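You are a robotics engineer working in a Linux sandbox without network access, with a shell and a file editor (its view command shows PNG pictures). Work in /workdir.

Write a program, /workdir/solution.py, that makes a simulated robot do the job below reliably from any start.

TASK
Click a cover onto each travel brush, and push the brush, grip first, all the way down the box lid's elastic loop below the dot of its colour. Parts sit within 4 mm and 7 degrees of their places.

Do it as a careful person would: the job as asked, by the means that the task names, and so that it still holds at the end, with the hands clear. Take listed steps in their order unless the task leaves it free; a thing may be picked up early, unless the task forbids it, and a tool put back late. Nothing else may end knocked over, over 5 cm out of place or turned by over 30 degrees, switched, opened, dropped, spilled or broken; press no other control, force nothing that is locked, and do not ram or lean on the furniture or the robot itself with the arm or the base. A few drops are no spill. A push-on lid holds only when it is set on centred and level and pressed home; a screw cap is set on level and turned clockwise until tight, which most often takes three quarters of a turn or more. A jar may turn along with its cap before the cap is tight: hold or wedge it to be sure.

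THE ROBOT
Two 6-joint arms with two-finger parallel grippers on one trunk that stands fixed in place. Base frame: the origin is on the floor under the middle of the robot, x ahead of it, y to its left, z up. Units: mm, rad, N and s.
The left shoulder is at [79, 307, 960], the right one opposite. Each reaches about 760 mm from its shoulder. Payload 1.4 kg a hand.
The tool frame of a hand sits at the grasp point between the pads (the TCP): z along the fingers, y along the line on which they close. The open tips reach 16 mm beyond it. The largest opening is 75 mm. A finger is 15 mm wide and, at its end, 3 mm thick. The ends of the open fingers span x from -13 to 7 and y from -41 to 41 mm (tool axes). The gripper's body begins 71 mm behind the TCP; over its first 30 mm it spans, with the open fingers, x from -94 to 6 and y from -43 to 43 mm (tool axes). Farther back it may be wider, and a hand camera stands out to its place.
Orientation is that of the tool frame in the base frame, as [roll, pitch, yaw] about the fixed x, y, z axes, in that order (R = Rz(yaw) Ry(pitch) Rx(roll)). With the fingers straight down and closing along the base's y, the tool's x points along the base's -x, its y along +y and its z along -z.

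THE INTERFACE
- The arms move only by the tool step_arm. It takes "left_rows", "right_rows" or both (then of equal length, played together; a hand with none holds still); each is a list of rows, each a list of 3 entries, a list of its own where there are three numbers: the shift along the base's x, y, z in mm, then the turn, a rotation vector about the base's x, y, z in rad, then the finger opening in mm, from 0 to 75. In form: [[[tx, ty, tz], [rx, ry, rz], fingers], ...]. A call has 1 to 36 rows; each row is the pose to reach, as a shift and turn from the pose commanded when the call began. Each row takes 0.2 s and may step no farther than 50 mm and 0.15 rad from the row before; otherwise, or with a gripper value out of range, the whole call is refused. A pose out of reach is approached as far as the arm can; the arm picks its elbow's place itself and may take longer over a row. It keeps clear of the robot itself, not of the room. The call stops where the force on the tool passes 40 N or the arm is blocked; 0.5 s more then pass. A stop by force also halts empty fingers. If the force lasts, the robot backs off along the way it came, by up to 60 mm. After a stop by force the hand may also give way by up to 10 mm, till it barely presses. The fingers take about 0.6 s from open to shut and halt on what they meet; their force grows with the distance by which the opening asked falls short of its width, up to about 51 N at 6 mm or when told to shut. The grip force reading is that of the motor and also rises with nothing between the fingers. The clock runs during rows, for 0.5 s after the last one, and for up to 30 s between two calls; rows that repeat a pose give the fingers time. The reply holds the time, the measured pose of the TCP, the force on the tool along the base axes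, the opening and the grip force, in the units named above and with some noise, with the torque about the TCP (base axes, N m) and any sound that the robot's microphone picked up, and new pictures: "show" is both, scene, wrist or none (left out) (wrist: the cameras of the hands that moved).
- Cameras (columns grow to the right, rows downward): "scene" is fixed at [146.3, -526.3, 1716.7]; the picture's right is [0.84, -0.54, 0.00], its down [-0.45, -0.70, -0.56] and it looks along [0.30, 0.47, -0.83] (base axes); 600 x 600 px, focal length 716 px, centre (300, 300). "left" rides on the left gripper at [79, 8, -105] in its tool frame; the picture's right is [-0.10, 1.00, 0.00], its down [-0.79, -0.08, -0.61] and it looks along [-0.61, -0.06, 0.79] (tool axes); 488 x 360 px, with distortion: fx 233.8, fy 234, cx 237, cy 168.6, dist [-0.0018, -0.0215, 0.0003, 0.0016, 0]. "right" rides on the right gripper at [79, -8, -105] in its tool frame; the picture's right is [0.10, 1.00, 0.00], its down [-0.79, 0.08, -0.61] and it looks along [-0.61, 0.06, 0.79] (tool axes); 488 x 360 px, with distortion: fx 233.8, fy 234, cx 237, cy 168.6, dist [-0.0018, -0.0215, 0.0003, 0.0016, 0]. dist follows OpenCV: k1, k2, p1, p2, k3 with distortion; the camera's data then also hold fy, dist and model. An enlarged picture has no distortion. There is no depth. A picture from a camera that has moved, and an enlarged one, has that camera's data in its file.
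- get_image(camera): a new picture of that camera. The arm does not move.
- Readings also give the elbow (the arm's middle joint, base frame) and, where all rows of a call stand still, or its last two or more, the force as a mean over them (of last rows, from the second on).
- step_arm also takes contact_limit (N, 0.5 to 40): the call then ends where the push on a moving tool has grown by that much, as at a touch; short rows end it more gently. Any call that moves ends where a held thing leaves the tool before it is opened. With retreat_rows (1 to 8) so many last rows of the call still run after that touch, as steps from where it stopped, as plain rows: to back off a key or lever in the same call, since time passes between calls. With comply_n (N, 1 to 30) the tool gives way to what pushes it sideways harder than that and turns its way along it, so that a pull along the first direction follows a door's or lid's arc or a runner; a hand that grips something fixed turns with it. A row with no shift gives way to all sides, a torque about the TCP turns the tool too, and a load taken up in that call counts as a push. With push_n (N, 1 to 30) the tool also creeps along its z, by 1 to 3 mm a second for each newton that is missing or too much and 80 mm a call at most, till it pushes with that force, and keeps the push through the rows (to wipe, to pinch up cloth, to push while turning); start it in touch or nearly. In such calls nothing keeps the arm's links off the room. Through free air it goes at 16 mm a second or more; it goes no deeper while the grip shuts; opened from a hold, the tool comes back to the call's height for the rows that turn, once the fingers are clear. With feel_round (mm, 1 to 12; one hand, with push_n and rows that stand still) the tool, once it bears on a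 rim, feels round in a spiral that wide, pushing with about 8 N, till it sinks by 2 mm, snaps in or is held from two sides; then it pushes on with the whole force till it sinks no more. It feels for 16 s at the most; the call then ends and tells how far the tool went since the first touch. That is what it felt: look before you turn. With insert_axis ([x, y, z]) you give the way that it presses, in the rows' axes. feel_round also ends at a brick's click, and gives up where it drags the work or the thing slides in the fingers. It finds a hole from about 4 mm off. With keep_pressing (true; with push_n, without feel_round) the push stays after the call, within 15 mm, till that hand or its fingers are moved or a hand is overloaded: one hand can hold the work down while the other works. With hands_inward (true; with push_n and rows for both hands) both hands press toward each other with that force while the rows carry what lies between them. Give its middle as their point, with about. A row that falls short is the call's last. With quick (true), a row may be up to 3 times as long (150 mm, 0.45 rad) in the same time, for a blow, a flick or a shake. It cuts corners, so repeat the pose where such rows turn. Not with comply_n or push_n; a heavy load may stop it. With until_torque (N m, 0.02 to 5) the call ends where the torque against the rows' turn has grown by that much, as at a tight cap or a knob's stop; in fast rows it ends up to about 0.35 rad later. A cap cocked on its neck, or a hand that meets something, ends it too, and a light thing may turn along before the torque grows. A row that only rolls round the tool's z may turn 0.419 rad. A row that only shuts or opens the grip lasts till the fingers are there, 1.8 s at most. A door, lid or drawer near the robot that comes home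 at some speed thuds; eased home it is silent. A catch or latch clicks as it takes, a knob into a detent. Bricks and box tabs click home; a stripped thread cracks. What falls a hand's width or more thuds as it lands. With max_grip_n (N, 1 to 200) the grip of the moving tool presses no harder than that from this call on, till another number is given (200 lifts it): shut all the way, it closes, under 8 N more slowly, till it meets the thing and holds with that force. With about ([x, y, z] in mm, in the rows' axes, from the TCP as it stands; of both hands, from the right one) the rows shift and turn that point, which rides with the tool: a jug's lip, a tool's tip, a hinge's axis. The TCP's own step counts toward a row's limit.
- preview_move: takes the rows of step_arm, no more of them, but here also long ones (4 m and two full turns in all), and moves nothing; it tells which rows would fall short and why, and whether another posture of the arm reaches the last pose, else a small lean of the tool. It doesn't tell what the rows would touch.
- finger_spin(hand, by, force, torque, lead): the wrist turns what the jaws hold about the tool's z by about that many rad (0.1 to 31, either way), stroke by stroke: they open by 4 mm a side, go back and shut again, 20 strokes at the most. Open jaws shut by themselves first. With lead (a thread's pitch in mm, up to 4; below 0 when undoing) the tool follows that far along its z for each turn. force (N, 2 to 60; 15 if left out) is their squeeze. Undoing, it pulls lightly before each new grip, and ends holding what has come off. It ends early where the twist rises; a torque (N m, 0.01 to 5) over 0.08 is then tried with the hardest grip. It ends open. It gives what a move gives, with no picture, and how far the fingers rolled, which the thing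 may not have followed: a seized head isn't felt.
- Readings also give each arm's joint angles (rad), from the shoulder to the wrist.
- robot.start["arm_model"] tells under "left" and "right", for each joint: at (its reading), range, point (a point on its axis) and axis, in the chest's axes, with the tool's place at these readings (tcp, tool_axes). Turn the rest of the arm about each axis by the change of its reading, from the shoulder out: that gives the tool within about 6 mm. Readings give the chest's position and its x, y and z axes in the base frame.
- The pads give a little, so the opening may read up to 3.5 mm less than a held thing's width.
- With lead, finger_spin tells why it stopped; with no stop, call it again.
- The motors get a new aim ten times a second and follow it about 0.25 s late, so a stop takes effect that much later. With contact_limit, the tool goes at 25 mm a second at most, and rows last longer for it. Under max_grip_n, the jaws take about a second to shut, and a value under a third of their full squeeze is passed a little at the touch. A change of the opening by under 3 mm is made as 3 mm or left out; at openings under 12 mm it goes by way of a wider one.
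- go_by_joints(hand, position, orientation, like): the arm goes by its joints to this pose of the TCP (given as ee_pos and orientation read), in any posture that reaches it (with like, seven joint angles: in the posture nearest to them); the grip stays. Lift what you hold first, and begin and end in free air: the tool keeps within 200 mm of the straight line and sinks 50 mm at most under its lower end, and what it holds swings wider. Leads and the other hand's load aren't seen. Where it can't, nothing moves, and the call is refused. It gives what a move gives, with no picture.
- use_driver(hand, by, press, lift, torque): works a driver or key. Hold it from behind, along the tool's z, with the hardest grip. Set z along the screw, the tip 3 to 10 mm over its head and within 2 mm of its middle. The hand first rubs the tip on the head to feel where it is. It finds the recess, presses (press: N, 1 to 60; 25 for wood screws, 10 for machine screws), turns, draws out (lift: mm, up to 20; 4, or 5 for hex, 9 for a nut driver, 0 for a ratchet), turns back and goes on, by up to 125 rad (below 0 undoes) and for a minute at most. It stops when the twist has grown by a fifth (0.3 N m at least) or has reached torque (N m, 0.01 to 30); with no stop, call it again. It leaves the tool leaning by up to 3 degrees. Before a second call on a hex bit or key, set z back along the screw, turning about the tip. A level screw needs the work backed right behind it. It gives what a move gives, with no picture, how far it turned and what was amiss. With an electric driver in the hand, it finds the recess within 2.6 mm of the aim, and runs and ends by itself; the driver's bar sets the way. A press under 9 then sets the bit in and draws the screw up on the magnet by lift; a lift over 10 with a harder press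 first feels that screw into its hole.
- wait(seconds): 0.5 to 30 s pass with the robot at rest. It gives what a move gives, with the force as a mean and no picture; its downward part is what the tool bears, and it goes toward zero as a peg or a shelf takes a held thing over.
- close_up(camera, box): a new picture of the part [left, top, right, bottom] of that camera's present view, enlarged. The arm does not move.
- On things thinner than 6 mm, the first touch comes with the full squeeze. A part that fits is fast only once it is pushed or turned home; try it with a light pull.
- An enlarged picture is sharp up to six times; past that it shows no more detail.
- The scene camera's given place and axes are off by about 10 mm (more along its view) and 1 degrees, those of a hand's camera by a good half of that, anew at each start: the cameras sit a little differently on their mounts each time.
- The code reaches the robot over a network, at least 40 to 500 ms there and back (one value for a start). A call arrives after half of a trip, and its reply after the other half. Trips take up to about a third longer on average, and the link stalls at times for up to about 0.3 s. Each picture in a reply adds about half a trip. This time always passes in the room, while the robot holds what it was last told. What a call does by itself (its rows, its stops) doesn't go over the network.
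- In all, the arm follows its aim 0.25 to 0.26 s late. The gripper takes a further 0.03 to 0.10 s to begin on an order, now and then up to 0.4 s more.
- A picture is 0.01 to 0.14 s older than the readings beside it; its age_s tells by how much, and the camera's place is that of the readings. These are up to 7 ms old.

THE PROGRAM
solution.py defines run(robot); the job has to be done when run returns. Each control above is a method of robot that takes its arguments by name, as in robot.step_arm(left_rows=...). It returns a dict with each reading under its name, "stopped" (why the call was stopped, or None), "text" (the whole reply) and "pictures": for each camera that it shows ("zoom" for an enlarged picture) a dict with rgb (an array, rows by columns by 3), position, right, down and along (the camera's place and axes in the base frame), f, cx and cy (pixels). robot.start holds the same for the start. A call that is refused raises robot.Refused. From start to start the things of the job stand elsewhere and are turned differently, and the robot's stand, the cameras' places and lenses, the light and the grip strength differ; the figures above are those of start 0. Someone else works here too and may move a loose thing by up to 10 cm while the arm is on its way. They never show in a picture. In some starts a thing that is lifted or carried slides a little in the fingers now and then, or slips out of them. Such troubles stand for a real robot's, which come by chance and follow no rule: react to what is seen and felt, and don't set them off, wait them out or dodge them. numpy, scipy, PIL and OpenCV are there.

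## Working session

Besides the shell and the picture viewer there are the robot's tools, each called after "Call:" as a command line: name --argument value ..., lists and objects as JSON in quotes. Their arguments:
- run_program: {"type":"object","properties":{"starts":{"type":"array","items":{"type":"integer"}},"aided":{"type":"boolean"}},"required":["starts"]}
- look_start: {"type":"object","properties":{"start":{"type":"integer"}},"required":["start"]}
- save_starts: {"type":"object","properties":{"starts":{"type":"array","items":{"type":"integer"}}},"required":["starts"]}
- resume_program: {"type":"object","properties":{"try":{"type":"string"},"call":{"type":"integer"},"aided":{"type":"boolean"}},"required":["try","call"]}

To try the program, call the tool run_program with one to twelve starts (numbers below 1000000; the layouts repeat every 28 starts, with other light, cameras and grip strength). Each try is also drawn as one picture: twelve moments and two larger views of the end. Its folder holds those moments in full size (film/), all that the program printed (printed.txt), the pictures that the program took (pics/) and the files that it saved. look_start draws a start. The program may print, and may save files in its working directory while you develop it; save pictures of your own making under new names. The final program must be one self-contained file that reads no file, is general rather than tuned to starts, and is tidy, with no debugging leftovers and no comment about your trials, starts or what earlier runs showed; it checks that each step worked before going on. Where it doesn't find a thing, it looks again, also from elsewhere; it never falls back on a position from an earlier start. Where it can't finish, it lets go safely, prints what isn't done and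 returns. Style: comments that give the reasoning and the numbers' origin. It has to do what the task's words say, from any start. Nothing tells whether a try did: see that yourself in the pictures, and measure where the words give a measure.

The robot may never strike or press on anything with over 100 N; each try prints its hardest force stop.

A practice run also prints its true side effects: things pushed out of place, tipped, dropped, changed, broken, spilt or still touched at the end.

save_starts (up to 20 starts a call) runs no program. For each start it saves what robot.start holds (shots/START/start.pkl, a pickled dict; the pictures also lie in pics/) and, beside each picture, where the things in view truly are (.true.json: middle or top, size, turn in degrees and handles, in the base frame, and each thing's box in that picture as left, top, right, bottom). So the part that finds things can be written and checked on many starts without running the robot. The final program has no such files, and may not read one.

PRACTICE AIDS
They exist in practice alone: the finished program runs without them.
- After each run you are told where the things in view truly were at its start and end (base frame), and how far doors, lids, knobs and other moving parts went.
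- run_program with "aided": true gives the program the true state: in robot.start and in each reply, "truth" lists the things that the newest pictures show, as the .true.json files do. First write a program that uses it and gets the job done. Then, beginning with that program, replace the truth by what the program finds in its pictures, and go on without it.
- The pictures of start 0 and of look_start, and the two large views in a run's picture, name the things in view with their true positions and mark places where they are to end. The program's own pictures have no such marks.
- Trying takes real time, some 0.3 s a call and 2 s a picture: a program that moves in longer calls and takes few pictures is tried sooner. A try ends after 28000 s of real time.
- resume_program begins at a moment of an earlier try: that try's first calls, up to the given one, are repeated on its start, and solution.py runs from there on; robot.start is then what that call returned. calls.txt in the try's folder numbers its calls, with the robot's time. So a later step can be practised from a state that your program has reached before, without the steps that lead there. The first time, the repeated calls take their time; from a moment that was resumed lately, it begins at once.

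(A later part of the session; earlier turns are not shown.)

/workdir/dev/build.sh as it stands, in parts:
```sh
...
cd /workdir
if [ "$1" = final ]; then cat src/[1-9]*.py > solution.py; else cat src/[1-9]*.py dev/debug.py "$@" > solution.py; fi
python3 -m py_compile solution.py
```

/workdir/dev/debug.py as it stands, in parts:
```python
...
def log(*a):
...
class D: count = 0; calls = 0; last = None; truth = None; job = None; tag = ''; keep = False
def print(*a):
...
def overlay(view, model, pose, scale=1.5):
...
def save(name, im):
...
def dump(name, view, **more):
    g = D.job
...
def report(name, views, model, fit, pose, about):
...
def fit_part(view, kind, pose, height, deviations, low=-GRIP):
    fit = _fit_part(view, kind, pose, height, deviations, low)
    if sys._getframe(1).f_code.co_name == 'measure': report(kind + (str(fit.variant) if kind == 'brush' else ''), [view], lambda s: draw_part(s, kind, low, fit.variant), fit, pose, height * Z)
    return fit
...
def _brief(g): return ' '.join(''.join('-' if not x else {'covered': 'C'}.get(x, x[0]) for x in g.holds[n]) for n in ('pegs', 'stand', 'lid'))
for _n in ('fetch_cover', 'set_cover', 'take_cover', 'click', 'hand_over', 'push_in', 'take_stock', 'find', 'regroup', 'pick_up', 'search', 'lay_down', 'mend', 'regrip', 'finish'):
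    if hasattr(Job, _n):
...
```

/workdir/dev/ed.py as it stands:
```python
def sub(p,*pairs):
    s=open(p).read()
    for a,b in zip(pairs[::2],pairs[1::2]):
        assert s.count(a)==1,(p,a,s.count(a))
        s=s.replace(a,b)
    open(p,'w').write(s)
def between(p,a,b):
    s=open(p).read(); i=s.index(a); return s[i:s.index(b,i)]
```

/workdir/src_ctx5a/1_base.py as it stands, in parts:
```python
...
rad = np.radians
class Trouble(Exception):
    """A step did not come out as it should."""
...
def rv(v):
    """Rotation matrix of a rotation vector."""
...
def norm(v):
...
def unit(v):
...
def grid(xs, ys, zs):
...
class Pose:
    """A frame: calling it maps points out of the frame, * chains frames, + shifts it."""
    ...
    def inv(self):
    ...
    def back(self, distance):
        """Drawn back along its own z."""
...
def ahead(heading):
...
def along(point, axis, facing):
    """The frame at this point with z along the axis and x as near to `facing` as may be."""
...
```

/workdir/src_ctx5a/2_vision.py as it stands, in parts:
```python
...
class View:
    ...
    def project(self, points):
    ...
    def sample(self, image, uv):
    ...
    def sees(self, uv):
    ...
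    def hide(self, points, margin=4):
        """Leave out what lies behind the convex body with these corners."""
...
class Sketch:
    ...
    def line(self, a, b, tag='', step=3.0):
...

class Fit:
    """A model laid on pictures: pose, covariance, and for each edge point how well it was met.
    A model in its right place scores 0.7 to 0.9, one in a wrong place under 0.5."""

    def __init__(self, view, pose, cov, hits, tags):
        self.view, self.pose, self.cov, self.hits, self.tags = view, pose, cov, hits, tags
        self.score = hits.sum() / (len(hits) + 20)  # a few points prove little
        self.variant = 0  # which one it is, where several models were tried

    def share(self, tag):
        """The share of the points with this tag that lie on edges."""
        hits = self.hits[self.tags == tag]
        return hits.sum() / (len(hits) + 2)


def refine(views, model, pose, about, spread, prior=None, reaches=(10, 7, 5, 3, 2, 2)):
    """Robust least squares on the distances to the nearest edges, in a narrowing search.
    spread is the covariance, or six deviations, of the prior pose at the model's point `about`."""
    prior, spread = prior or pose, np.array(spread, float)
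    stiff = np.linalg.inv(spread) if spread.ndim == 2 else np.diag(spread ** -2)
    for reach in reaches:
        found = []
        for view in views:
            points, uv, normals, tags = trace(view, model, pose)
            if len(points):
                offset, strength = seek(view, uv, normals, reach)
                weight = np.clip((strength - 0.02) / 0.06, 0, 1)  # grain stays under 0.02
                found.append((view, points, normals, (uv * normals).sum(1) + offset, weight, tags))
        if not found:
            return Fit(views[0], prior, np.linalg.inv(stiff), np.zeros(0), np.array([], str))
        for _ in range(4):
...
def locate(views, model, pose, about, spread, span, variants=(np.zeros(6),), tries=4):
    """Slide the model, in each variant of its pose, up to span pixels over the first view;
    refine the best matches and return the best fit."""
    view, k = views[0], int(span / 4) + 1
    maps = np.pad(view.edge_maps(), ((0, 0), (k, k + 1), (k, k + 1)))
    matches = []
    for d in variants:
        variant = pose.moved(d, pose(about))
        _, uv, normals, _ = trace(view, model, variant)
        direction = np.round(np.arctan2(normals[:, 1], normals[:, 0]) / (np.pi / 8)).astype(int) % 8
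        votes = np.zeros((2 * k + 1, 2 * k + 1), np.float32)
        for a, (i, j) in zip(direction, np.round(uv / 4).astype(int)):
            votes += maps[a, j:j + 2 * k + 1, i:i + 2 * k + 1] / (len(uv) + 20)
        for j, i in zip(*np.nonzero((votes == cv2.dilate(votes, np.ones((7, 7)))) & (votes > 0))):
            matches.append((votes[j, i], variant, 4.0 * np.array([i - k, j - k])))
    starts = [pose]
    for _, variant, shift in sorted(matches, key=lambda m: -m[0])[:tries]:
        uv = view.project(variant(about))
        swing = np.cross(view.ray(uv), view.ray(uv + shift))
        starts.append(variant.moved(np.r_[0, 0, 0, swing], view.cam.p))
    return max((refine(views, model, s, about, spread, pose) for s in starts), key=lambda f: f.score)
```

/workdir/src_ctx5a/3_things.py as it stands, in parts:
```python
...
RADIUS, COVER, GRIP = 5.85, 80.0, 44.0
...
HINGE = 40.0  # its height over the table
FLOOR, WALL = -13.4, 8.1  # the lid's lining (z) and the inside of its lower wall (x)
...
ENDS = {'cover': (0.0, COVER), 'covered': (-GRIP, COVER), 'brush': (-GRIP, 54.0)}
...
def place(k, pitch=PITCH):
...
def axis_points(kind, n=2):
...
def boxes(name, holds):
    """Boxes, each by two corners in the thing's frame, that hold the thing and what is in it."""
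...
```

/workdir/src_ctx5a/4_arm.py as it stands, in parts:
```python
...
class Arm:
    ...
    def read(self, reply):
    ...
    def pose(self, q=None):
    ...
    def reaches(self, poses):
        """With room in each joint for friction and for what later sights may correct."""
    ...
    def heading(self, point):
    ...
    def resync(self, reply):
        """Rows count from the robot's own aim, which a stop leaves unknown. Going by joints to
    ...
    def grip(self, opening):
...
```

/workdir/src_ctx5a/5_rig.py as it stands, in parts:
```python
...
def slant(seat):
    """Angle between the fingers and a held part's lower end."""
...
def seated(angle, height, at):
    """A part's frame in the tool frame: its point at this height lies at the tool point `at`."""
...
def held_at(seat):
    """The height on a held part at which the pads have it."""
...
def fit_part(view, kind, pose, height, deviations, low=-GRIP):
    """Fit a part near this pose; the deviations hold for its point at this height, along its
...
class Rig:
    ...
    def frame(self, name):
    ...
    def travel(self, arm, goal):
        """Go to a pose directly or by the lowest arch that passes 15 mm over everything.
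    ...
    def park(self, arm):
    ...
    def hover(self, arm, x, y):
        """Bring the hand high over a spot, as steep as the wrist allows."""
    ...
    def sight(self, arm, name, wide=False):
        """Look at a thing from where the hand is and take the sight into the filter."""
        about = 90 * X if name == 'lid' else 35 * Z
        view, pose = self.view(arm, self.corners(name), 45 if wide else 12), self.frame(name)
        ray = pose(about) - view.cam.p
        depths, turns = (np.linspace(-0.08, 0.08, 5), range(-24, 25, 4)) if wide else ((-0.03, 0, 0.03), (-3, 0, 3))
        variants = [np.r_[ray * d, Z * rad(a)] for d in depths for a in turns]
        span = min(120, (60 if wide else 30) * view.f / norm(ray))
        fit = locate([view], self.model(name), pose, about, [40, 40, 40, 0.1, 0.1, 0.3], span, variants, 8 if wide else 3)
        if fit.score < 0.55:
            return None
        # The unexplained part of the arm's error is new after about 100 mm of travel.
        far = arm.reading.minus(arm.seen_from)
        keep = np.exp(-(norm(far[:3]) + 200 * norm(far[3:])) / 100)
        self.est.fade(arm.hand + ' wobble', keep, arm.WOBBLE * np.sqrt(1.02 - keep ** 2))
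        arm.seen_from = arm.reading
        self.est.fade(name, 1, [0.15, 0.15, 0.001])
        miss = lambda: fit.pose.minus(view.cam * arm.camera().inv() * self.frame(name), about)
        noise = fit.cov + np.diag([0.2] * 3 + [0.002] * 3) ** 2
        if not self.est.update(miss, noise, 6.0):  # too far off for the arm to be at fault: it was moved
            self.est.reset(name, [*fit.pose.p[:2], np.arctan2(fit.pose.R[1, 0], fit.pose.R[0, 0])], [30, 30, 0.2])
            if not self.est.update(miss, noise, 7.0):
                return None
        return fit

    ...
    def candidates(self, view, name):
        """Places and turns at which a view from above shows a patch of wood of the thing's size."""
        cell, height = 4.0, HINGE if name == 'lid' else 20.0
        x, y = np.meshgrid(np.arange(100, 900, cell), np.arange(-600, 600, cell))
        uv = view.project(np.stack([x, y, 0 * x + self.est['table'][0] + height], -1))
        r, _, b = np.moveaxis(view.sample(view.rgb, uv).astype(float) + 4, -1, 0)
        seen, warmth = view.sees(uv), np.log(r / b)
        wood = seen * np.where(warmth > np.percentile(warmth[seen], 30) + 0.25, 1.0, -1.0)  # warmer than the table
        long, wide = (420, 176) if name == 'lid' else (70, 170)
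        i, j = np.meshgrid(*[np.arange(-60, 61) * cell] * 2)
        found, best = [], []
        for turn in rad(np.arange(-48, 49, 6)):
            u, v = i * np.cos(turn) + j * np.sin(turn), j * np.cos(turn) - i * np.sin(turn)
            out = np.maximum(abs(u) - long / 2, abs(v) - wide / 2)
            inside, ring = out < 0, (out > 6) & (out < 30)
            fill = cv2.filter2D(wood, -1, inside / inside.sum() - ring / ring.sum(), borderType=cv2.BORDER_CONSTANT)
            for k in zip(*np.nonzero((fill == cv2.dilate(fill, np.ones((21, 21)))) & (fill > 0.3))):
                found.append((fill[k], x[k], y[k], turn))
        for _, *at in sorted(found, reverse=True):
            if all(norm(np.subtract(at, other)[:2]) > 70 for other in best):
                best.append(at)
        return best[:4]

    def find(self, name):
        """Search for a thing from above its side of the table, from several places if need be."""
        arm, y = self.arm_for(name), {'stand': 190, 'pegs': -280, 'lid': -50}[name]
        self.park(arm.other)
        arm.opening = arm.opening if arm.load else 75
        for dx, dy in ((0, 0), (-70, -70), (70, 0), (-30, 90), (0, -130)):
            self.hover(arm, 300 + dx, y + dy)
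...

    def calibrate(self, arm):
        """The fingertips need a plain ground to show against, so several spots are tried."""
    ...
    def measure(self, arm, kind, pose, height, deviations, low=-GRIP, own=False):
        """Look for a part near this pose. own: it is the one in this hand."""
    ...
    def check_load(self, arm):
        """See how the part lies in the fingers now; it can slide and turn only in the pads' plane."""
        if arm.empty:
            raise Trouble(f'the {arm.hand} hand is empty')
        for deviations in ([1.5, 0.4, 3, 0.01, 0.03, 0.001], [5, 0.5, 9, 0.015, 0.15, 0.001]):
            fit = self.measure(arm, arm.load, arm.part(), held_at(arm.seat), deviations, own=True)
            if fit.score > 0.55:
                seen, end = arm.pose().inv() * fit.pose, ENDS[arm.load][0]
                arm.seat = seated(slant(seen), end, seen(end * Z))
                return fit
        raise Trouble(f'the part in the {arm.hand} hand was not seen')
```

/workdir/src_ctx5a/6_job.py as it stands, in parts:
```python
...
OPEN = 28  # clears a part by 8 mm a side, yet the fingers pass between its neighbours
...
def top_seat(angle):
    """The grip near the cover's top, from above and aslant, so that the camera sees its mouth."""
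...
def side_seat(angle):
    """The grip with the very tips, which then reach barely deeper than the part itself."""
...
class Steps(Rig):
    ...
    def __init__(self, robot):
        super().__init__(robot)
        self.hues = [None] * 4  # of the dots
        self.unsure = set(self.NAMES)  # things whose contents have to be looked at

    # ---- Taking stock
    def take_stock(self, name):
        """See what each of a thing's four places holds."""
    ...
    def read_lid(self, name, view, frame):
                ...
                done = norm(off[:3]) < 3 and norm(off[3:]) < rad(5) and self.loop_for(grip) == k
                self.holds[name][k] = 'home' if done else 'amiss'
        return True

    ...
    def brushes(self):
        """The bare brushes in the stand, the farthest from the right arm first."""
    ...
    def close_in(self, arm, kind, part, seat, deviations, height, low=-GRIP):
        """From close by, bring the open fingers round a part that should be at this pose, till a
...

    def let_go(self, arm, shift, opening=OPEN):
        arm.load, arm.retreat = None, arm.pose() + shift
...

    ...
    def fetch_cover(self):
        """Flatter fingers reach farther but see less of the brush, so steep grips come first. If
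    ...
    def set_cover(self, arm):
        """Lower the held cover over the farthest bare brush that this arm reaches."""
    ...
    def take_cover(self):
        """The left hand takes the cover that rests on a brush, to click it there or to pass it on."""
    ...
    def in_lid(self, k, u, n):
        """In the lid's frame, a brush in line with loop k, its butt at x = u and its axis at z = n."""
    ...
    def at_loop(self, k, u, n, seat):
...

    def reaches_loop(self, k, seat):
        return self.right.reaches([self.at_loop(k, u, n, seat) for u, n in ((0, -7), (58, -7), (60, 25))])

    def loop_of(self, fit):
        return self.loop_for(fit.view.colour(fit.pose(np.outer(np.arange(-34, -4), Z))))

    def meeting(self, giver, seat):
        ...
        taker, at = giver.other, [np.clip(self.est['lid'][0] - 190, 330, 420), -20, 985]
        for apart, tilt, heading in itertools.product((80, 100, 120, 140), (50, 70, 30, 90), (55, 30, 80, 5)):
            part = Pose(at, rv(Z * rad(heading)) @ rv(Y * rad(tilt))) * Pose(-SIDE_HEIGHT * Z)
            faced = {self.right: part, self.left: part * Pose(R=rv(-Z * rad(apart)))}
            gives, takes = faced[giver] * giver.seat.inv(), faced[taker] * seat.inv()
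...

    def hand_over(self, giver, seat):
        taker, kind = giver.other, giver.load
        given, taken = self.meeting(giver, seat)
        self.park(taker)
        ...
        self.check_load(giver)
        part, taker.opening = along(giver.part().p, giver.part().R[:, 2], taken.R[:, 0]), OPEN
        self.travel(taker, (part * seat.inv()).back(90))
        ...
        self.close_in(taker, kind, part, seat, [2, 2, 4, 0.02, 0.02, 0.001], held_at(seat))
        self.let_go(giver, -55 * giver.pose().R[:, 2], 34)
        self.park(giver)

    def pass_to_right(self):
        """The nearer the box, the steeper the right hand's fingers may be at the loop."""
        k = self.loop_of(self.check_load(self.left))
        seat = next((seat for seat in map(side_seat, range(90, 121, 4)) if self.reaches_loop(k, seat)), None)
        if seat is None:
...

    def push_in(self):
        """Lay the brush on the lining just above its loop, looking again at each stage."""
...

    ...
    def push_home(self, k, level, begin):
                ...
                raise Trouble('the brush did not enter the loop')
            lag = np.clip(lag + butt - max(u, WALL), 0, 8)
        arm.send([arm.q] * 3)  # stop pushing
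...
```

```bash
cd /workdir && git mv 2>/dev/null; rm src/7_run.py && cat > src/7_mend.py <<'EOF'
# ---------------------------------------------------------------- Putting things right

class Mending(Steps):
    """Steps for a part that has slipped out, sits badly in the fingers or lies amiss in its loop."""

    def ground(self, x, y):
        """Where the axis of a part would be that lies at x, y: on the table, in the box or in its lid."""
        tray, slope = self.frame('tray'), self.est['slope'][0]
        u, v, _ = np.moveaxis(tray.inv()(np.stack([x, y, 0 * x], -1)), -1, 0)
        inside = (abs(v) < 88) & (u > -220) & (u < 180)
        lining = HINGE + u * np.tan(slope) + (FLOOR + RADIUS) / np.cos(slope)
        return np.stack([x, y, tray.p[2] + np.where(inside & (u > 0), lining, RADIUS + 6 * inside)], -1)

    def streaks(self, view):
        """Frames of covers that would explain the yellowest streaks in a view from above."""
        for name in self.NAMES:
            parts = boxes(name, self.holds[name])
            for corners in parts[-4 - sum(map(bool, self.holds[name])):][4:] if name == 'lid' else parts:
                view.hide(self.frame(name)(grid(*np.transpose(corners))), 2)
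        cell = 2.0
        x, y = np.meshgrid(np.arange(120, 800, cell), np.arange(-600, 600, cell))
        uv = view.project(self.ground(x, y))
        seen, yellow = view.sees(uv), view.sample(view.tones, uv)[..., 2]
        i, j = np.meshgrid(*[np.arange(-22, 23) * cell] * 2)
        found = []
        for turn in np.arange(0, 180, 6):
            u, v = i * np.cos(rad(turn)) + j * np.sin(rad(turn)), j * np.cos(rad(turn)) - i * np.sin(rad(turn))
            strips = [((abs(u) < 36) & (abs(v - side) < 4)).astype(float) for side in (0, -12, 12)]
            shown = [cv2.filter2D(seen * 1.0, -1, strip) for strip in strips]
            middle, *flanks = (cv2.filter2D(seen * yellow * 1.0, -1, s) / (n + 10) for s, n in zip(strips, shown))
            ridge = (middle - np.maximum(*flanks)) * (shown[0] > 0.6 * strips[0].sum())
            found += [(ridge[k], x[k], y[k], turn) for k in peaks(ridge, 0.06)]
        for *at, turn in apart(found, 25, 5):
            a, b = (self.ground(*(at + d * ahead(turn)[:2])) for d in (-25, 25))
            yield along((a + b) / 2, unit(b - a), -Z) * Pose(-COVER / 2 * Z)

    def recognise(self, arm, guess):
        """The kind and frame of the part that lies about where a cover is guessed, or None."""
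        view = self.view(arm, guess([-GRIP * Z, (COVER + GRIP) * Z]), 20)
        turned = guess * Pose(COVER * Z, rv(np.pi * X))
        fits = [(kind, fit_part(view, kind, pose, COVER / 2, [2, 3, 6, 0.03, 0.01, 0.001]))
                for kind in ('cover', 'covered') for pose in (guess, turned)]
        fits = [(kind, fit) for kind, fit in fits
                if fit.share('cover') > 0.6 and (kind == 'cover' or fit.share('grip') > 0.55)]
        if not fits:
            return None
        kind, fit = max(fits, key=lambda pair: pair[1].hits.sum())
        return kind, fit.pose

    def search(self):
        """Look over the table for a part that lies about, and pick it up. False if there is none."""
        for dx, (arm, y) in itertools.product((0, 90, -70), ((self.right, -50), (self.left, 190), (self.right, -280))):
            self.park(arm.other)
            arm.opening = 75
            self.hover(arm, 300 + dx, y)
            for guess in self.streaks(self.view(arm)):
                found = self.recognise(arm, guess)
                if found and self.pick_up(*found):
                    return True
        return False

    def pick_up(self, kind, part):
        """Take a lying part with the side grip, if a hand can. A grip of the left hand, or one the
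        wrong way round, serves only to lay the part down where the right hand can take it well."""
        for sign, arm, roll, angle in itertools.product((1, -1), (self.right, self.left), (0, 10, -10, 20, -20),
                                                        (90, 100, 80, 110, 70, 120)):
            seat, faced = side_seat(sign * angle), along(part.p, part.R[:, 2], -sign * Z) * Pose(R=rv(Z * rad(roll)))
            goal = faced * seat.inv()
            if self.fits(arm, [goal + 10 * Z, goal.back(30), goal.back(70), goal + 80 * Z], 1, OPEN):
                self.park(arm.other)
                self.approach(arm, kind, faced, seat, 70)
                arm.line(arm.pose() + 80 * Z, 6)
                return True
        return False

    def lay_down(self, arm):
        """Put the held part into the box, where it cannot roll off, as flat and as low as the grip
        allows, and with its top away from the right arm."""
        spot = self.frame('tray')([-75, 0, 6 + RADIUS + 1])
        self.park(arm.other)
        for rise, tilt, turn, side in itertools.product((0, 15, 40), range(90, -46, -15), (0, 30, -30, 75, -75), (0, 180)):
            part = Pose(spot, rv(Z * rad(self.right.heading(spot) + turn)) @ rv(Y * rad(tilt)) @ rv(Z * rad(side)))
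            part = part * Pose(-np.mean(ENDS[arm.load]) * Z)
            goal = (part + Z * (rise + spot[2] - part(axis_points(arm.load))[:, 2].min())) * arm.seat.inv()
            if self.fits(arm, [goal + 5 * Z, goal + 60 * Z], 3, OPEN):
                self.travel(arm, goal + 60 * Z)
                arm.line(goal, 5)
                return self.let_go(arm, 70 * Z, 22)
        raise Trouble(f'the {arm.hand} hand cannot lay its part down')

    def take_out(self, k):
        """Draw a brush that lies amiss back out of its loop, to be pushed in anew."""
        arm, seat = self.right, self.seat_for(k)
        self.park(self.left)
        self.approach(arm, 'covered', self.frame('lid') * self.in_lid(k, self.butts[k], FLOOR + RADIUS), seat, 70)
        for n, step in ((FLOOR + RADIUS + 1, 2.5), (30, 8)):
            arm.retreat = self.at_loop(k, 52, n, arm.seat)
            arm.line(arm.retreat, step)
        arm.retreat, self.holds['lid'][k] = None, None


EOF
cat > src/8_run.py <<'EOF'
# ---------------------------------------------------------------- The whole job

class Job(Mending):
    def __init__(self, robot):
        super().__init__(robot)
        self.uncalibrated = [self.left, self.right]
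        self.setbacks = 0  # troubles since the work last got on
        self.lost = 0  # parts that were searched for in vain

    def missing(self):
        """How many of the four covers are neither in a known place nor in a hand."""
        placed = [kind for kinds in self.holds.values() for kind in kinds if kind != 'brush']
        return 4 - sum(map(bool, placed + [self.left.load, self.right.load]))

    def prepare(self):
        """Find out whatever is not known, at the start and after a trouble."""
        while self.uncalibrated:
            self.calibrate(self.uncalibrated[0])
            self.uncalibrated.pop(0)
        for name in self.NAMES:
            if name not in self.known:
                self.find(name)
        for name in self.NAMES:
            if name in self.unsure and not (name == 'pegs' and self.right.load):  # the left hand is too far off
                self.take_stock(name)

    def carry_on(self, arm):
        """Take the part in this hand on to its next stage, as far as the grip on it allows."""
        self.check_load(arm)
        angle, height = slant(arm.seat), held_at(arm.seat)
        by_top = 0 < angle < 65 and height > 35
        by_side = arm is self.right and 65 <= angle < 130 and height > 0  # lower down, the loop would be in the way
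        if self.setbacks >= 5 or not (by_top or by_side):
            self.lay_down(arm)
        elif arm.load == 'cover' and by_top:
            self.set_cover(arm)
        elif arm.load == 'cover':
            self.hand_over(arm, top_seat(25))
        elif arm is self.left:
            self.pass_to_right()
        else:
            self.push_in()

    def step(self):
        """Do the next thing that the state of the work calls for; False when nothing is left."""
        if self.right.load or self.left.load:
            self.carry_on(self.right if self.right.load else self.left)
        elif 'amiss' in self.holds['lid']:
            self.take_out(self.holds['lid'].index('amiss'))
        elif self.missing() > self.lost:
            self.lost += not self.search()
        elif 'covered' in self.holds['stand']:
            self.take_cover()
        elif self.brushes() and any(self.holds['pegs']):
            self.fetch_cover()
        else:
            return False
        return True

    def regroup(self):
        """After a trouble: open a hand that holds nothing, back out of tight places, doubt the stock."""
        self.unsure = set(self.NAMES)
        for arm in (self.left, self.right):
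            if arm.load:
                arm.grip(0)
            if arm.empty or not arm.load:
                arm.load = None
                arm.grip(max(arm.opening, OPEN))
        for arm in (self.left, self.right):
            retreat, arm.retreat = arm.retreat, None
            if retreat:
                arm.line(retreat, 5)

    def attempt(self, action, *arguments):
        """Whether the action came off."""
        try:
            action(*arguments)
        except (Trouble, self.robot.Refused) as why:
            print('Trouble:', why)
            return False
        return True

    def work(self):
        """A smooth job takes about 20 steps; the limits only keep a hopeless one from going on for ever."""
        for _ in range(100):
            try:
                if self.setbacks:
                    self.regroup()
                self.prepare()
                if not self.step():
                    return
                self.setbacks = 0
            except (Trouble, self.robot.Refused) as why:
                print('Trouble:', why)
                self.setbacks += 1
                if self.setbacks == 9:
                    return

    def finish(self):
        """Put down what is still held, take the hands away and tell how the job stands."""
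        if self.setbacks:
            self.attempt(self.regroup)
        for arm in (self.left, self.right):
            if arm.load and not self.attempt(self.lay_down, arm):
                print(f'The {arm.hand} hand keeps its part, for want of a safe place.')
            self.attempt(self.park, arm)
        undone = [str(4 - k) for k in (3, 2, 1, 0) if self.holds['lid'][k] != 'home']
        if undone:
            print(f"Not done: no covered brush is home in loop {', '.join(undone)} (from the left).")
        else:
            print('Done: a covered brush of the right colour was seen at the bottom of each loop.')


def run(robot):
    job = Job(robot)
    job.work()
    job.finish()
EOF
python3 - <<'EOF'
exec(open('dev/ed.py').read())
sub('src/2_vision.py',"one in a wrong place under 0.5","one in a wrong place under 0.6",
'''class Fit:''','''def peaks(image, least, size=21):
    """Indices of the local maxima over `least`."""
    return zip(*np.nonzero((image == cv2.dilate(image, np.ones((size, size)))) & (image > least)))


def apart(found, distance, count):
    """Of finds (worth, x, y, turn), the best few that lie this far from any better one."""
    best = []
    for _, *at in sorted(found, reverse=True):
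        if all(norm(np.subtract(at, other)[:2]) > distance for other in best):
            best.append(at)
    return best[:count]


class Fit:''',
"        for j, i in zip(*np.nonzero((votes == cv2.dilate(votes, np.ones((7, 7)))) & (votes > 0))):\n            matches.append((votes[j, i], variant, 4.0 * np.array([i - k, j - k])))\n",
"        matches += [(votes[j, i], variant, 4.0 * np.array([i - k, j - k])) for j, i in peaks(votes, 0, 7)]\n")
p='src/5_rig.py'
sub(p,"        if fit.score < 0.55:\n            return None","        if fit.score < 0.66:\n            return None",
"        found, best = [], []\n","        found = []\n",
between(p,"            for k in zip(*np.nonzero((fill ==","    def find(self"),'''            found += [(fill[k], x[k], y[k], turn) for k in peaks(fill, 0.3)]
        return apart(found, 70, 4)

''',
between(p,"        for deviations in ([1.5, 0.4, 3,","        raise Trouble(f'the part in the {arm.hand} hand was not seen')"),
'''        for deviations in ([1.5, 0.4, 3, 0.01, 0.03, 0.001], [5, 0.5, 9, 0.015, 0.15, 0.001]):
            fit = self.measure(arm, arm.load, arm.part(), held_at(arm.seat), deviations, own=True)
            if fit.score > 0.6:
                seen, end, before = arm.pose().inv() * fit.pose, ENDS[arm.load][0], arm.seat
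                arm.seat = seated(slant(seen), end, seen(end * Z))
                if norm(arm.seat.p - before.p) > 10 or abs(slant(arm.seat) - slant(before)) > 10:
                    raise Trouble(f'the part has slid in the {arm.hand} hand')  # the step needs planning anew
                return fit
''')
p='src/6_job.py'
sub(p,"        self.hues = [None] * 4  # of the dots\n","        self.hues = [None] * 4  # of the dots\n        self.butts = [None] * 4  # how far up the lid the brush in each loop begins\n",
"                self.holds[name][k] = 'home' if done else 'amiss'\n","                self.holds[name][k], self.butts[k] = 'home' if done else 'amiss', frame.inv()(fit.pose(-GRIP * Z))[0]\n",
"    def let_go(self",'''    def approach(self, arm, kind, part, seat, distance):
        """Grip a part whose place is known only roughly, so that the first look is from well back."""
        arm.opening = OPEN
        self.travel(arm, (part * seat.inv()).back(distance))
        fit = self.measure(arm, kind, part, held_at(seat), [2.5, 2.5, 4, 0.025, 0.025, 0.001])
        if fit.share('cover') < 0.45:
            raise Trouble(f'the {arm.hand} hand did not see the part that it was to take')
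        part = along(fit.pose.p, fit.pose.R[:, 2], part.R[:, 0])
        arm.line((part * seat.inv()).back(30), 10)
        self.close_in(arm, kind, part, seat, [2, 2, 4, 0.02, 0.02, 0.001], held_at(seat))

    def let_go(self''',
between(p,"        part, taker.opening = along(giver","        self.let_go(giver"),'''        self.approach(taker, giver.load, along(giver.part().p, giver.part().R[:, 2], taken.R[:, 0]), seat, 90)
''',"        taker, kind = giver.other, giver.load\n","        taker = giver.other\n",
between(p,"    def pass_to_right","    def push_in"),'''    def pass_to_right(self):
        self.hand_over(self.left, self.seat_for(self.loop_of(self.check_load(self.left))))

''',
between(p,"    def reaches_loop","    def loop_of"),'''    def seat_for(self, k):
        """The side grip for loop k: the nearer the box, the steeper the right hand's fingers may be."""
        for seat in map(side_seat, range(90, 121, 4)):
            if self.right.reaches([self.at_loop(k, u, n, seat) for u, n in ((0, -7), (58, -7), (60, 25))]):
                return seat
        raise Trouble('the loop is out of reach')

''',"max(u, WALL), 0, 8)","max(u, WALL), 0, 14)","for apart, tilt, heading in","for between, tilt, heading in","rad(apart)","rad(between)")
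sub('dev/debug.py',"'mend', 'regrip'","'take_out', 'approach'")
EOF
cat > dev/e8.py <<'EOF'
def run(robot):
    g = Job(robot); D.keep = True
    for a in (g.left, g.right): a.opening = 75; a.resync(robot.start)
    g.prepare()
    for dx, (arm, y) in itertools.product((0, 90), ((g.right, -50), (g.left, 190), (g.right, -280))):
        g.park(arm.other); g.hover(arm, 300 + dx, y)
        v = g.view(arm); im = v.rgb.copy(); dump('wide', v)
        guesses = list(g.streaks(v))
        for s in guesses: cv2.line(im, *[tuple(int(c) for c in v.project(s(h * Z))) for h in (0, 80)], (255, 0, 255), 1)
        v.rgb = im; save('streaks', overlay(v, None, None))
        for s in guesses:
            r = g.recognise(arm, s); log('##', arm.hand, dx, y, s(40 * Z).round(0), r and (r[0], r[1](40 * Z).round(0), r[1].R[:, 2].round(2)))
EOF
python3 - <<'EOF'
exec(open('/workdir/dev/ed.py').read())
sub('/workdir/dev/debug.py',"== 'measure': report(","== 'measure' or sys._getframe(2).f_code.co_name == 'recognise' and fit.share('cover') > 0.45: log('      shares', kind, *['%s %.2f' % (t, fit.share(t)) for t in ('cover', 'cover.', 'grip')], 'sum %.0f' % fit.hits.sum()) if D.keep else 0; report(")
EOF
dev/build.sh dev/e8.py; tail -2 runs/017_start0/calls.txt
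```

```text
108 212.8 s close_up
109 217.1 s step_arm
```

```bash
cd /workdir; ls; wc -l src/*.py; cat dev/build.sh
```

```text
__pycache__
dev
pics
runs
shots
solution.py
src
src_ctx3
src_ctx5a
start0
  105 src/1_base.py
  243 src/2_vision.py
  150 src/3_things.py
  318 src/4_arm.py
  242 src/5_rig.py
  384 src/6_job.py
  101 src/7_mend.py
  117 src/8_run.py
 1660 total
#!/bin/bash
# build.sh [exp.py] : sources + debug + experiment -> solution.py ; build.sh final : sources only
cd /workdir
if [ "$1" = final ]; then cat src/[1-9]*.py > solution.py; else cat src/[1-9]*.py dev/debug.py "$@" > solution.py; fi
python3 -m py_compile solution.py
```

```bash
cd /workdir; cat src/1_base.py src/2_vision.py
```

```text
"""Clicks a cover onto each travel brush and stows the brush in the lid's loop of its colour.

For each brush the right hand draws a cover off its peg and drops it over a brush. The left hand
takes the cover by its top, clicks it home and lifts it; the brush comes along only if it has
clicked. The right hand then takes the brush over from the side, the only grip in which it can be
laid flat on the lid, and slides it down through the loop to the lid's wall.

The fits leave about 1 mm of room, while the readings of the arms err by several mm and degrees.
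So each fine move is aimed by the camera of the hand that makes it: an edge model of the thing is
laid on an enlarged picture, and the hand closes in on what it sees.

Lengths are in mm, forces in N; angles are in rad, but tilts, slants and headings in degrees.
"""
import itertools

import cv2
import numpy as np
from scipy.spatial import cKDTree
from scipy.spatial.transform import Rotation

X, Y, Z = np.eye(3)
rad = np.radians


class Trouble(Exception):
    """A step did not come out as it should."""


# ---------------------------------------------------------------- Geometry

def rv(v):
    """Rotation matrix of a rotation vector."""
    return cv2.Rodrigues(np.array(v, float))[0]


def norm(v):
    return np.linalg.norm(v, axis=-1)


def unit(v):
    v = np.asarray(v, float)
    return v / (norm(v)[..., None] + 1e-12)


def grid(xs, ys, zs):
    return np.array(list(itertools.product(xs, ys, zs)), float)


class Pose:
    """A frame: calling it maps points out of the frame, * chains frames, + shifts it."""

    def __init__(self, p=(0, 0, 0), R=None):
        self.p = np.array(p, float)
        self.R = np.eye(3) if R is None else np.array(R, float)

    def __call__(self, points):
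        return np.asarray(points, float) @ self.R.T + self.p

    def __mul__(self, other):
        return Pose(self(other.p), self.R @ other.R)

    def __add__(self, shift):
        return Pose(self.p + shift, self.R)

    def inv(self):
        return Pose(-self.R.T @ self.p, self.R.T)

    def back(self, distance):
        """Drawn back along its own z."""
        return self + -distance * self.R[:, 2]

    def moved(self, d, centre):
        """Turned by d[3:] about centre, then shifted by d[:3]."""
        R = rv(d[3:])
        return Pose(centre + d[:3] + R @ (self.p - centre), R @ self.R)

    def minus(self, other, about=(0, 0, 0)):
        """Shift of the point `about`, and turn, that lead from the other frame to this one."""
        return np.r_[self(about) - other(about), Rotation.from_matrix(self.R @ other.R.T).as_rotvec()]

    def toward(self, other, share):
        return self.moved(other.minus(self) * share, self.p)


def ahead(heading):
    return rv(Z * rad(heading)) @ X


def aimed(tilt, heading=0.0):
    """Tool axes with the fingers tilted forward from straight down."""
    return rv(Z * rad(heading)) @ rv(-Y * rad(tilt)) @ np.diag([-1.0, 1.0, -1.0])


def along(point, axis, facing):
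    """The frame at this point with z along the axis and x as near to `facing` as may be."""
    y = unit(np.cross(axis, facing))
    return Pose(point, np.c_[np.cross(y, axis), y, axis])


def spread_in(R, deviations):
    """Covariance of a pose from six deviations along and about the axes R."""
    B = np.kron(np.eye(2), R)
    return B @ np.diag(np.square(deviations)) @ B.T


# ---------------------------------------------------------------- Laying edge models on pictures

class View:
    """An undistorted picture and the pose of its camera (x right, y down, z along)."""

    def __init__(self, picture, cam):
        self.rgb, self.f, self.cam = picture['rgb'], picture['f'], cam
        self.centre = np.array([picture['cx'], picture['cy']]) - 0.5
        self.size = np.array(self.rgb.shape[1::-1])
        # Brightness and two colour contrasts, scaled by the picture's own light.
        im = self.rgb.astype(np.float32)
        r, g, b = cv2.split(im / max(np.percentile(im.mean(2), 75), 20.0))
        self.tones = cv2.merge([(r + g + b) / 3, 1.2 * (r - g), 1.2 * ((r + g) / 2 - b)])
        self.free = np.ones(r.shape, np.uint8)  # 0 where the robot is in the way

    def project(self, points):
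        q = self.cam.inv()(points)
        return self.centre + self.f * q[..., :2] / np.maximum(q[..., 2:], 5.0)

    def ray(self, uv):
        xy = (np.asarray(uv, float) - self.centre) / self.f
        return unit(np.concatenate([xy, np.ones_like(xy[..., :1])], -1) @ self.cam.R.T)

    def sample(self, image, uv):
        flat = np.asarray(uv, np.float32).reshape(len(uv), -1, 2)
        out = cv2.remap(image, flat[..., 0], flat[..., 1], cv2.INTER_LINEAR, borderMode=cv2.BORDER_REPLICATE)
        return out.reshape(np.shape(uv)[:-1] + image.shape[2:])

    def sees(self, uv):
        i = np.clip(np.round(uv), 0, self.size - 1).astype(int)
        return np.all((uv > 2) & (uv < self.size - 3), -1) & (self.free[i[..., 1], i[..., 0]] > 0)

    def hide(self, points, margin=4):
        """Leave out what lies behind the convex body with these corners."""
        depth = self.cam.inv()(points)[:, 2] - 10  # cut off where it reaches behind the lens
        cuts = [a + (b - a) * da / (da - db) for a, da in zip(points, depth) for b, db in zip(points, depth)
                if da > 0 > db]
        if depth.max() > 0:
            hull = cv2.convexHull(self.project([*points[depth > 0], *cuts]).astype(np.int32))
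            cv2.fillConvexPoly(self.free, hull, 0)
            cv2.polylines(self.free, [hull], True, 0, 2 * margin + 1)

    def colour(self, points):
        """The median colour at those of these points that are in view, or None."""
        uv = self.project(points)
        uv = uv[self.sees(uv)]
        return np.median(self.sample(self.rgb, uv).astype(float), 0) if len(uv) > len(points) / 3 else None

    def edge_maps(self):
        """How much of an edge lies near each fourth pixel, for eight directions."""
        soft = cv2.GaussianBlur(self.tones, (0, 0), 1.3)
        gx, gy = cv2.Sobel(soft, -1, 1, 0) / 8, cv2.Sobel(soft, -1, 0, 1) / 8
        xx, xy, yy = (gx * gx).sum(2), (gx * gy).sum(2), (gy * gy).sum(2)
        strength = np.clip((np.sqrt(xx + yy) - 0.006) / 0.02, 0, 1) * self.free
        twice = np.arctan2(2 * xy, xx - yy)
        maps = []
        for k in range(8):
            e = (strength * np.maximum(np.cos(twice - k * np.pi / 4), 0) ** 2).astype(np.float32)
            e = cv2.GaussianBlur(cv2.dilate(e, np.ones((5, 5))), (0, 0), 1.5)
            maps.append((e - 0.7 * cv2.blur(e, (31, 31)))[::4, ::4])
        return np.array(maps)


class Sketch:
    """Points along a thing's edges as seen from an eye, in the thing's own frame."""

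    def __init__(self, eye):
        self.eye, self.points, self.tangents, self.tags, self.solids, self.rods = eye, [], [], [], [], []

    def add(self, points, tangents, tag):
        self.points.append(points)
        self.tangents.append(np.broadcast_to(tangents, points.shape))
        self.tags += [tag] * len(points)

    def line(self, a, b, tag='', step=3.0):
        a, b = np.array(a, float), np.array(b, float)
        n = max(1, round(norm(b - a) / step))
        self.add(a + np.outer((np.arange(n) + 0.5) / n, b - a), unit(b - a), tag)

    def path(self, corners, tag='', step=3.0):
        for a, b in zip(corners, corners[1:]):
            self.line(a, b, tag, step)

    def arc(self, centre, e1, e2, radius, tag='', span=np.pi, n=12):
        """The arc that reaches `span` to either side of the direction e2."""
        t = (span * (2 * (np.arange(n) + 0.5) / n - 1))[:, None]
        self.add(centre + radius * (np.sin(t) * e1 + np.cos(t) * e2), np.cos(t) * e1 - np.sin(t) * e2, tag)

    def solid(self, low, high):
        self.solids.append((np.array(low, float), np.array(high, float)))

    def block(self, x, y, low, high):
        self.solid((-x, -y, low), (x, y, high))
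        corners = [(-x, -y), (x, -y), (x, y), (-x, y), (-x, -y)]
        self.path([(*c, high) for c in corners], 'block', 5)
        for c in corners[:4]:
            self.line((*c, low), (*c, high), 'block', 5)

    def rod(self, foot, profile, tag, rings=(), step=3.0):
        """A turned part along z: profile is (height, radius) pairs, rings are (height, radius,
        facing) of end faces, of which the half that shows in the outline is drawn."""
        foot, profile = np.array(foot, float), np.array(profile, float)
        side = unit(np.cross(Z, self.eye - foot))
        front = np.cross(side, Z)
        for (h0, r0), (h1, r1) in zip(profile, profile[1:]):
            if h1 - h0 > 1.5:
                for k in (-1, 1):
                    self.line(foot + h0 * Z + k * r0 * side, foot + h1 * Z + k * r1 * side, tag, step)
        for h, r, facing in rings:
            shows = facing * ((self.eye - foot)[2] - h) > 0
            self.arc(foot + h * Z, side, -front if shows else front, r, tag + '.', 0.3 * np.pi, round(15 / step))
        self.rods.append((foot, profile))

    def visible(self):
        """The points that no solid and no rod of the sketch hides from the eye."""
        points = np.concatenate(self.points)
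        far, d = norm(points - self.eye), unit(points - self.eye) + 1e-9
        shown = np.ones(len(points), bool)
        for low, high in self.solids:
            t0, t1 = (low + 0.3 - self.eye) / d, (high - 0.3 - self.eye) / d
            enter, leave = np.minimum(t0, t1).max(1), np.maximum(t0, t1).min(1)
            shown &= ~((enter < leave) & (enter < far - 0.5) & (leave > 0))
        for foot, profile in self.rods:
            w = self.eye - foot
            t = -(d[:, :2] @ w[:2]) / (d[:, :2] ** 2).sum(1)
            q = w + t[:, None] * d
            radius = np.interp(q[:, 2], *profile.T, left=-9, right=-9)
            shown &= ~((norm(q[:, :2]) < radius + 0.7) & (t < far - 8))
        return points[shown], np.concatenate(self.tangents)[shown], np.array(self.tags)[shown]


def trace(view, model, pose):
    """The model's edge points that the view shows: points, pixels, picture normals, tags."""
    sketch = Sketch(pose.inv()(view.cam.p))
    model(sketch)
    points, tangents, tags = sketch.visible()
    uv = view.project(pose(points))
    t = unit(view.project(pose(points + 0.5 * tangents)) - uv)
    ok = view.sees(uv) & (view.cam.inv()(pose(points))[:, 2] > 20)
    return points[ok], uv[ok], np.c_[-t[ok, 1], t[ok, 0]], tags[ok]


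def seek(view, uv, normals, reach):
    """For each point, the offset along its normal of the best edge within reach, and its strength."""
    k = int(np.ceil(reach)) + 3
    across, lengthwise = np.arange(-k, k + 1), np.arange(-3, 4, 1.5)
    tangents = np.c_[normals[:, 1], -normals[:, 0]]
    patch = (uv[:, None, None] + across[:, None, None] * normals[:, None, None]
             + lengthwise[:, None] * tangents[:, None, None])
    p = view.sample(view.tones, patch).mean(2)  # the mean along the edge takes out the grain
    g = norm(p[:, 4:] + 1.5 * p[:, 3:-1] - 1.5 * p[:, 1:-3] - p[:, :-4]) / 2.5
    mid = g[:, 1:-1]
    worth = ((mid >= g[:, :-2]) & (mid >= g[:, 2:])) * np.sqrt(np.minimum(mid, 0.25))
    worth *= np.exp(-0.5 * (across[3:-3] / (0.8 * reach)) ** 2)
    best = worth.argmax(1)
    a, b, c = (g[np.arange(len(g)), best + j] for j in range(3))
    vertex = np.clip(0.5 * (a - c) / np.minimum(a - 2 * b + c, -1e-6), -0.5, 0.5)
    return across[3:-3][best] + vertex, b * worth.any(1)


def peaks(image, least, size=21):
    """Indices of the local maxima over `least`."""
    return zip(*np.nonzero((image == cv2.dilate(image, np.ones((size, size)))) & (image > least)))


def apart(found, distance, count):
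    """Of finds (worth, x, y, turn), the best few that lie this far from any better one."""
    best = []
    for _, *at in sorted(found, reverse=True):
        if all(norm(np.subtract(at, other)[:2]) > distance for other in best):
            best.append(at)
    return best[:count]


class Fit:
    """A model laid on pictures: pose, covariance, and for each edge point how well it was met.
    A model in its right place scores 0.7 to 0.9, one in a wrong place under 0.6."""

    def __init__(self, view, pose, cov, hits, tags):
        self.view, self.pose, self.cov, self.hits, self.tags = view, pose, cov, hits, tags
        self.score = hits.sum() / (len(hits) + 20)  # a few points prove little
        self.variant = 0  # which one it is, where several models were tried

    def share(self, tag):
        """The share of the points with this tag that lie on edges."""
        hits = self.hits[self.tags == tag]
        return hits.sum() / (len(hits) + 2)


def refine(views, model, pose, about, spread, prior=None, reaches=(10, 7, 5, 3, 2, 2)):
    """Robust least squares on the distances to the nearest edges, in a narrowing search.
    spread is the covariance, or six deviations, of the prior pose at the model's point `about`."""
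    prior, spread = prior or pose, np.array(spread, float)
    stiff = np.linalg.inv(spread) if spread.ndim == 2 else np.diag(spread ** -2)
    for reach in reaches:
        found = []
        for view in views:
            points, uv, normals, tags = trace(view, model, pose)
            if len(points):
                offset, strength = seek(view, uv, normals, reach)
                weight = np.clip((strength - 0.02) / 0.06, 0, 1)  # grain stays under 0.02
                found.append((view, points, normals, (uv * normals).sum(1) + offset, weight, tags))
        if not found:
            return Fit(views[0], prior, np.linalg.inv(stiff), np.zeros(0), np.array([], str))
        for _ in range(4):
            H, b, hits = stiff.copy(), stiff @ prior.minus(pose, about), []
            for view, points, normals, goal, weight, _ in found:
                world = pose(points)
                q = view.cam.inv()(world)
                z = q[:, 2:]
                G = (view.f / z * np.c_[normals, -(normals * q[:, :2]).sum(1, keepdims=True) / z]) @ view.cam.R.T
                J = np.c_[G, np.cross(world - pose(about), G)]
                miss = goal - (view.project(world) * normals).sum(1)
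                w = weight / (1 + (miss / (0.3 * reach)) ** 2) ** 2 / 4  # as if 2 px each: they err together
                H += J.T @ (J * w[:, None])
                b += J.T @ (w * miss)
                hits.append(weight * np.exp(-0.5 * (miss / 1.2) ** 2))
            pose = pose.moved(np.linalg.solve(H, b), pose(about))
    return Fit(views[0], pose, np.linalg.inv(H), np.concatenate(hits), np.concatenate([f[5] for f in found]))


def locate(views, model, pose, about, spread, span, variants=(np.zeros(6),), tries=4):
    """Slide the model, in each variant of its pose, up to span pixels over the first view;
    refine the best matches and return the best fit."""
    view, k = views[0], int(span / 4) + 1
    maps = np.pad(view.edge_maps(), ((0, 0), (k, k + 1), (k, k + 1)))
    matches = []
    for d in variants:
        variant = pose.moved(d, pose(about))
        _, uv, normals, _ = trace(view, model, variant)
        direction = np.round(np.arctan2(normals[:, 1], normals[:, 0]) / (np.pi / 8)).astype(int) % 8
        votes = np.zeros((2 * k + 1, 2 * k + 1), np.float32)
        for a, (i, j) in zip(direction, np.round(uv / 4).astype(int)):
            votes += maps[a, j:j + 2 * k + 1, i:i + 2 * k + 1] / (len(uv) + 20)
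        matches += [(votes[j, i], variant, 4.0 * np.array([i - k, j - k])) for j, i in peaks(votes, 0, 7)]
    starts = [pose]
    for _, variant, shift in sorted(matches, key=lambda m: -m[0])[:tries]:
        uv = view.project(variant(about))
        swing = np.cross(view.ray(uv), view.ray(uv + shift))
        starts.append(variant.moved(np.r_[0, 0, 0, swing], view.cam.p))
    return max((refine(views, model, s, about, spread, pose) for s in starts), key=lambda f: f.score)
```

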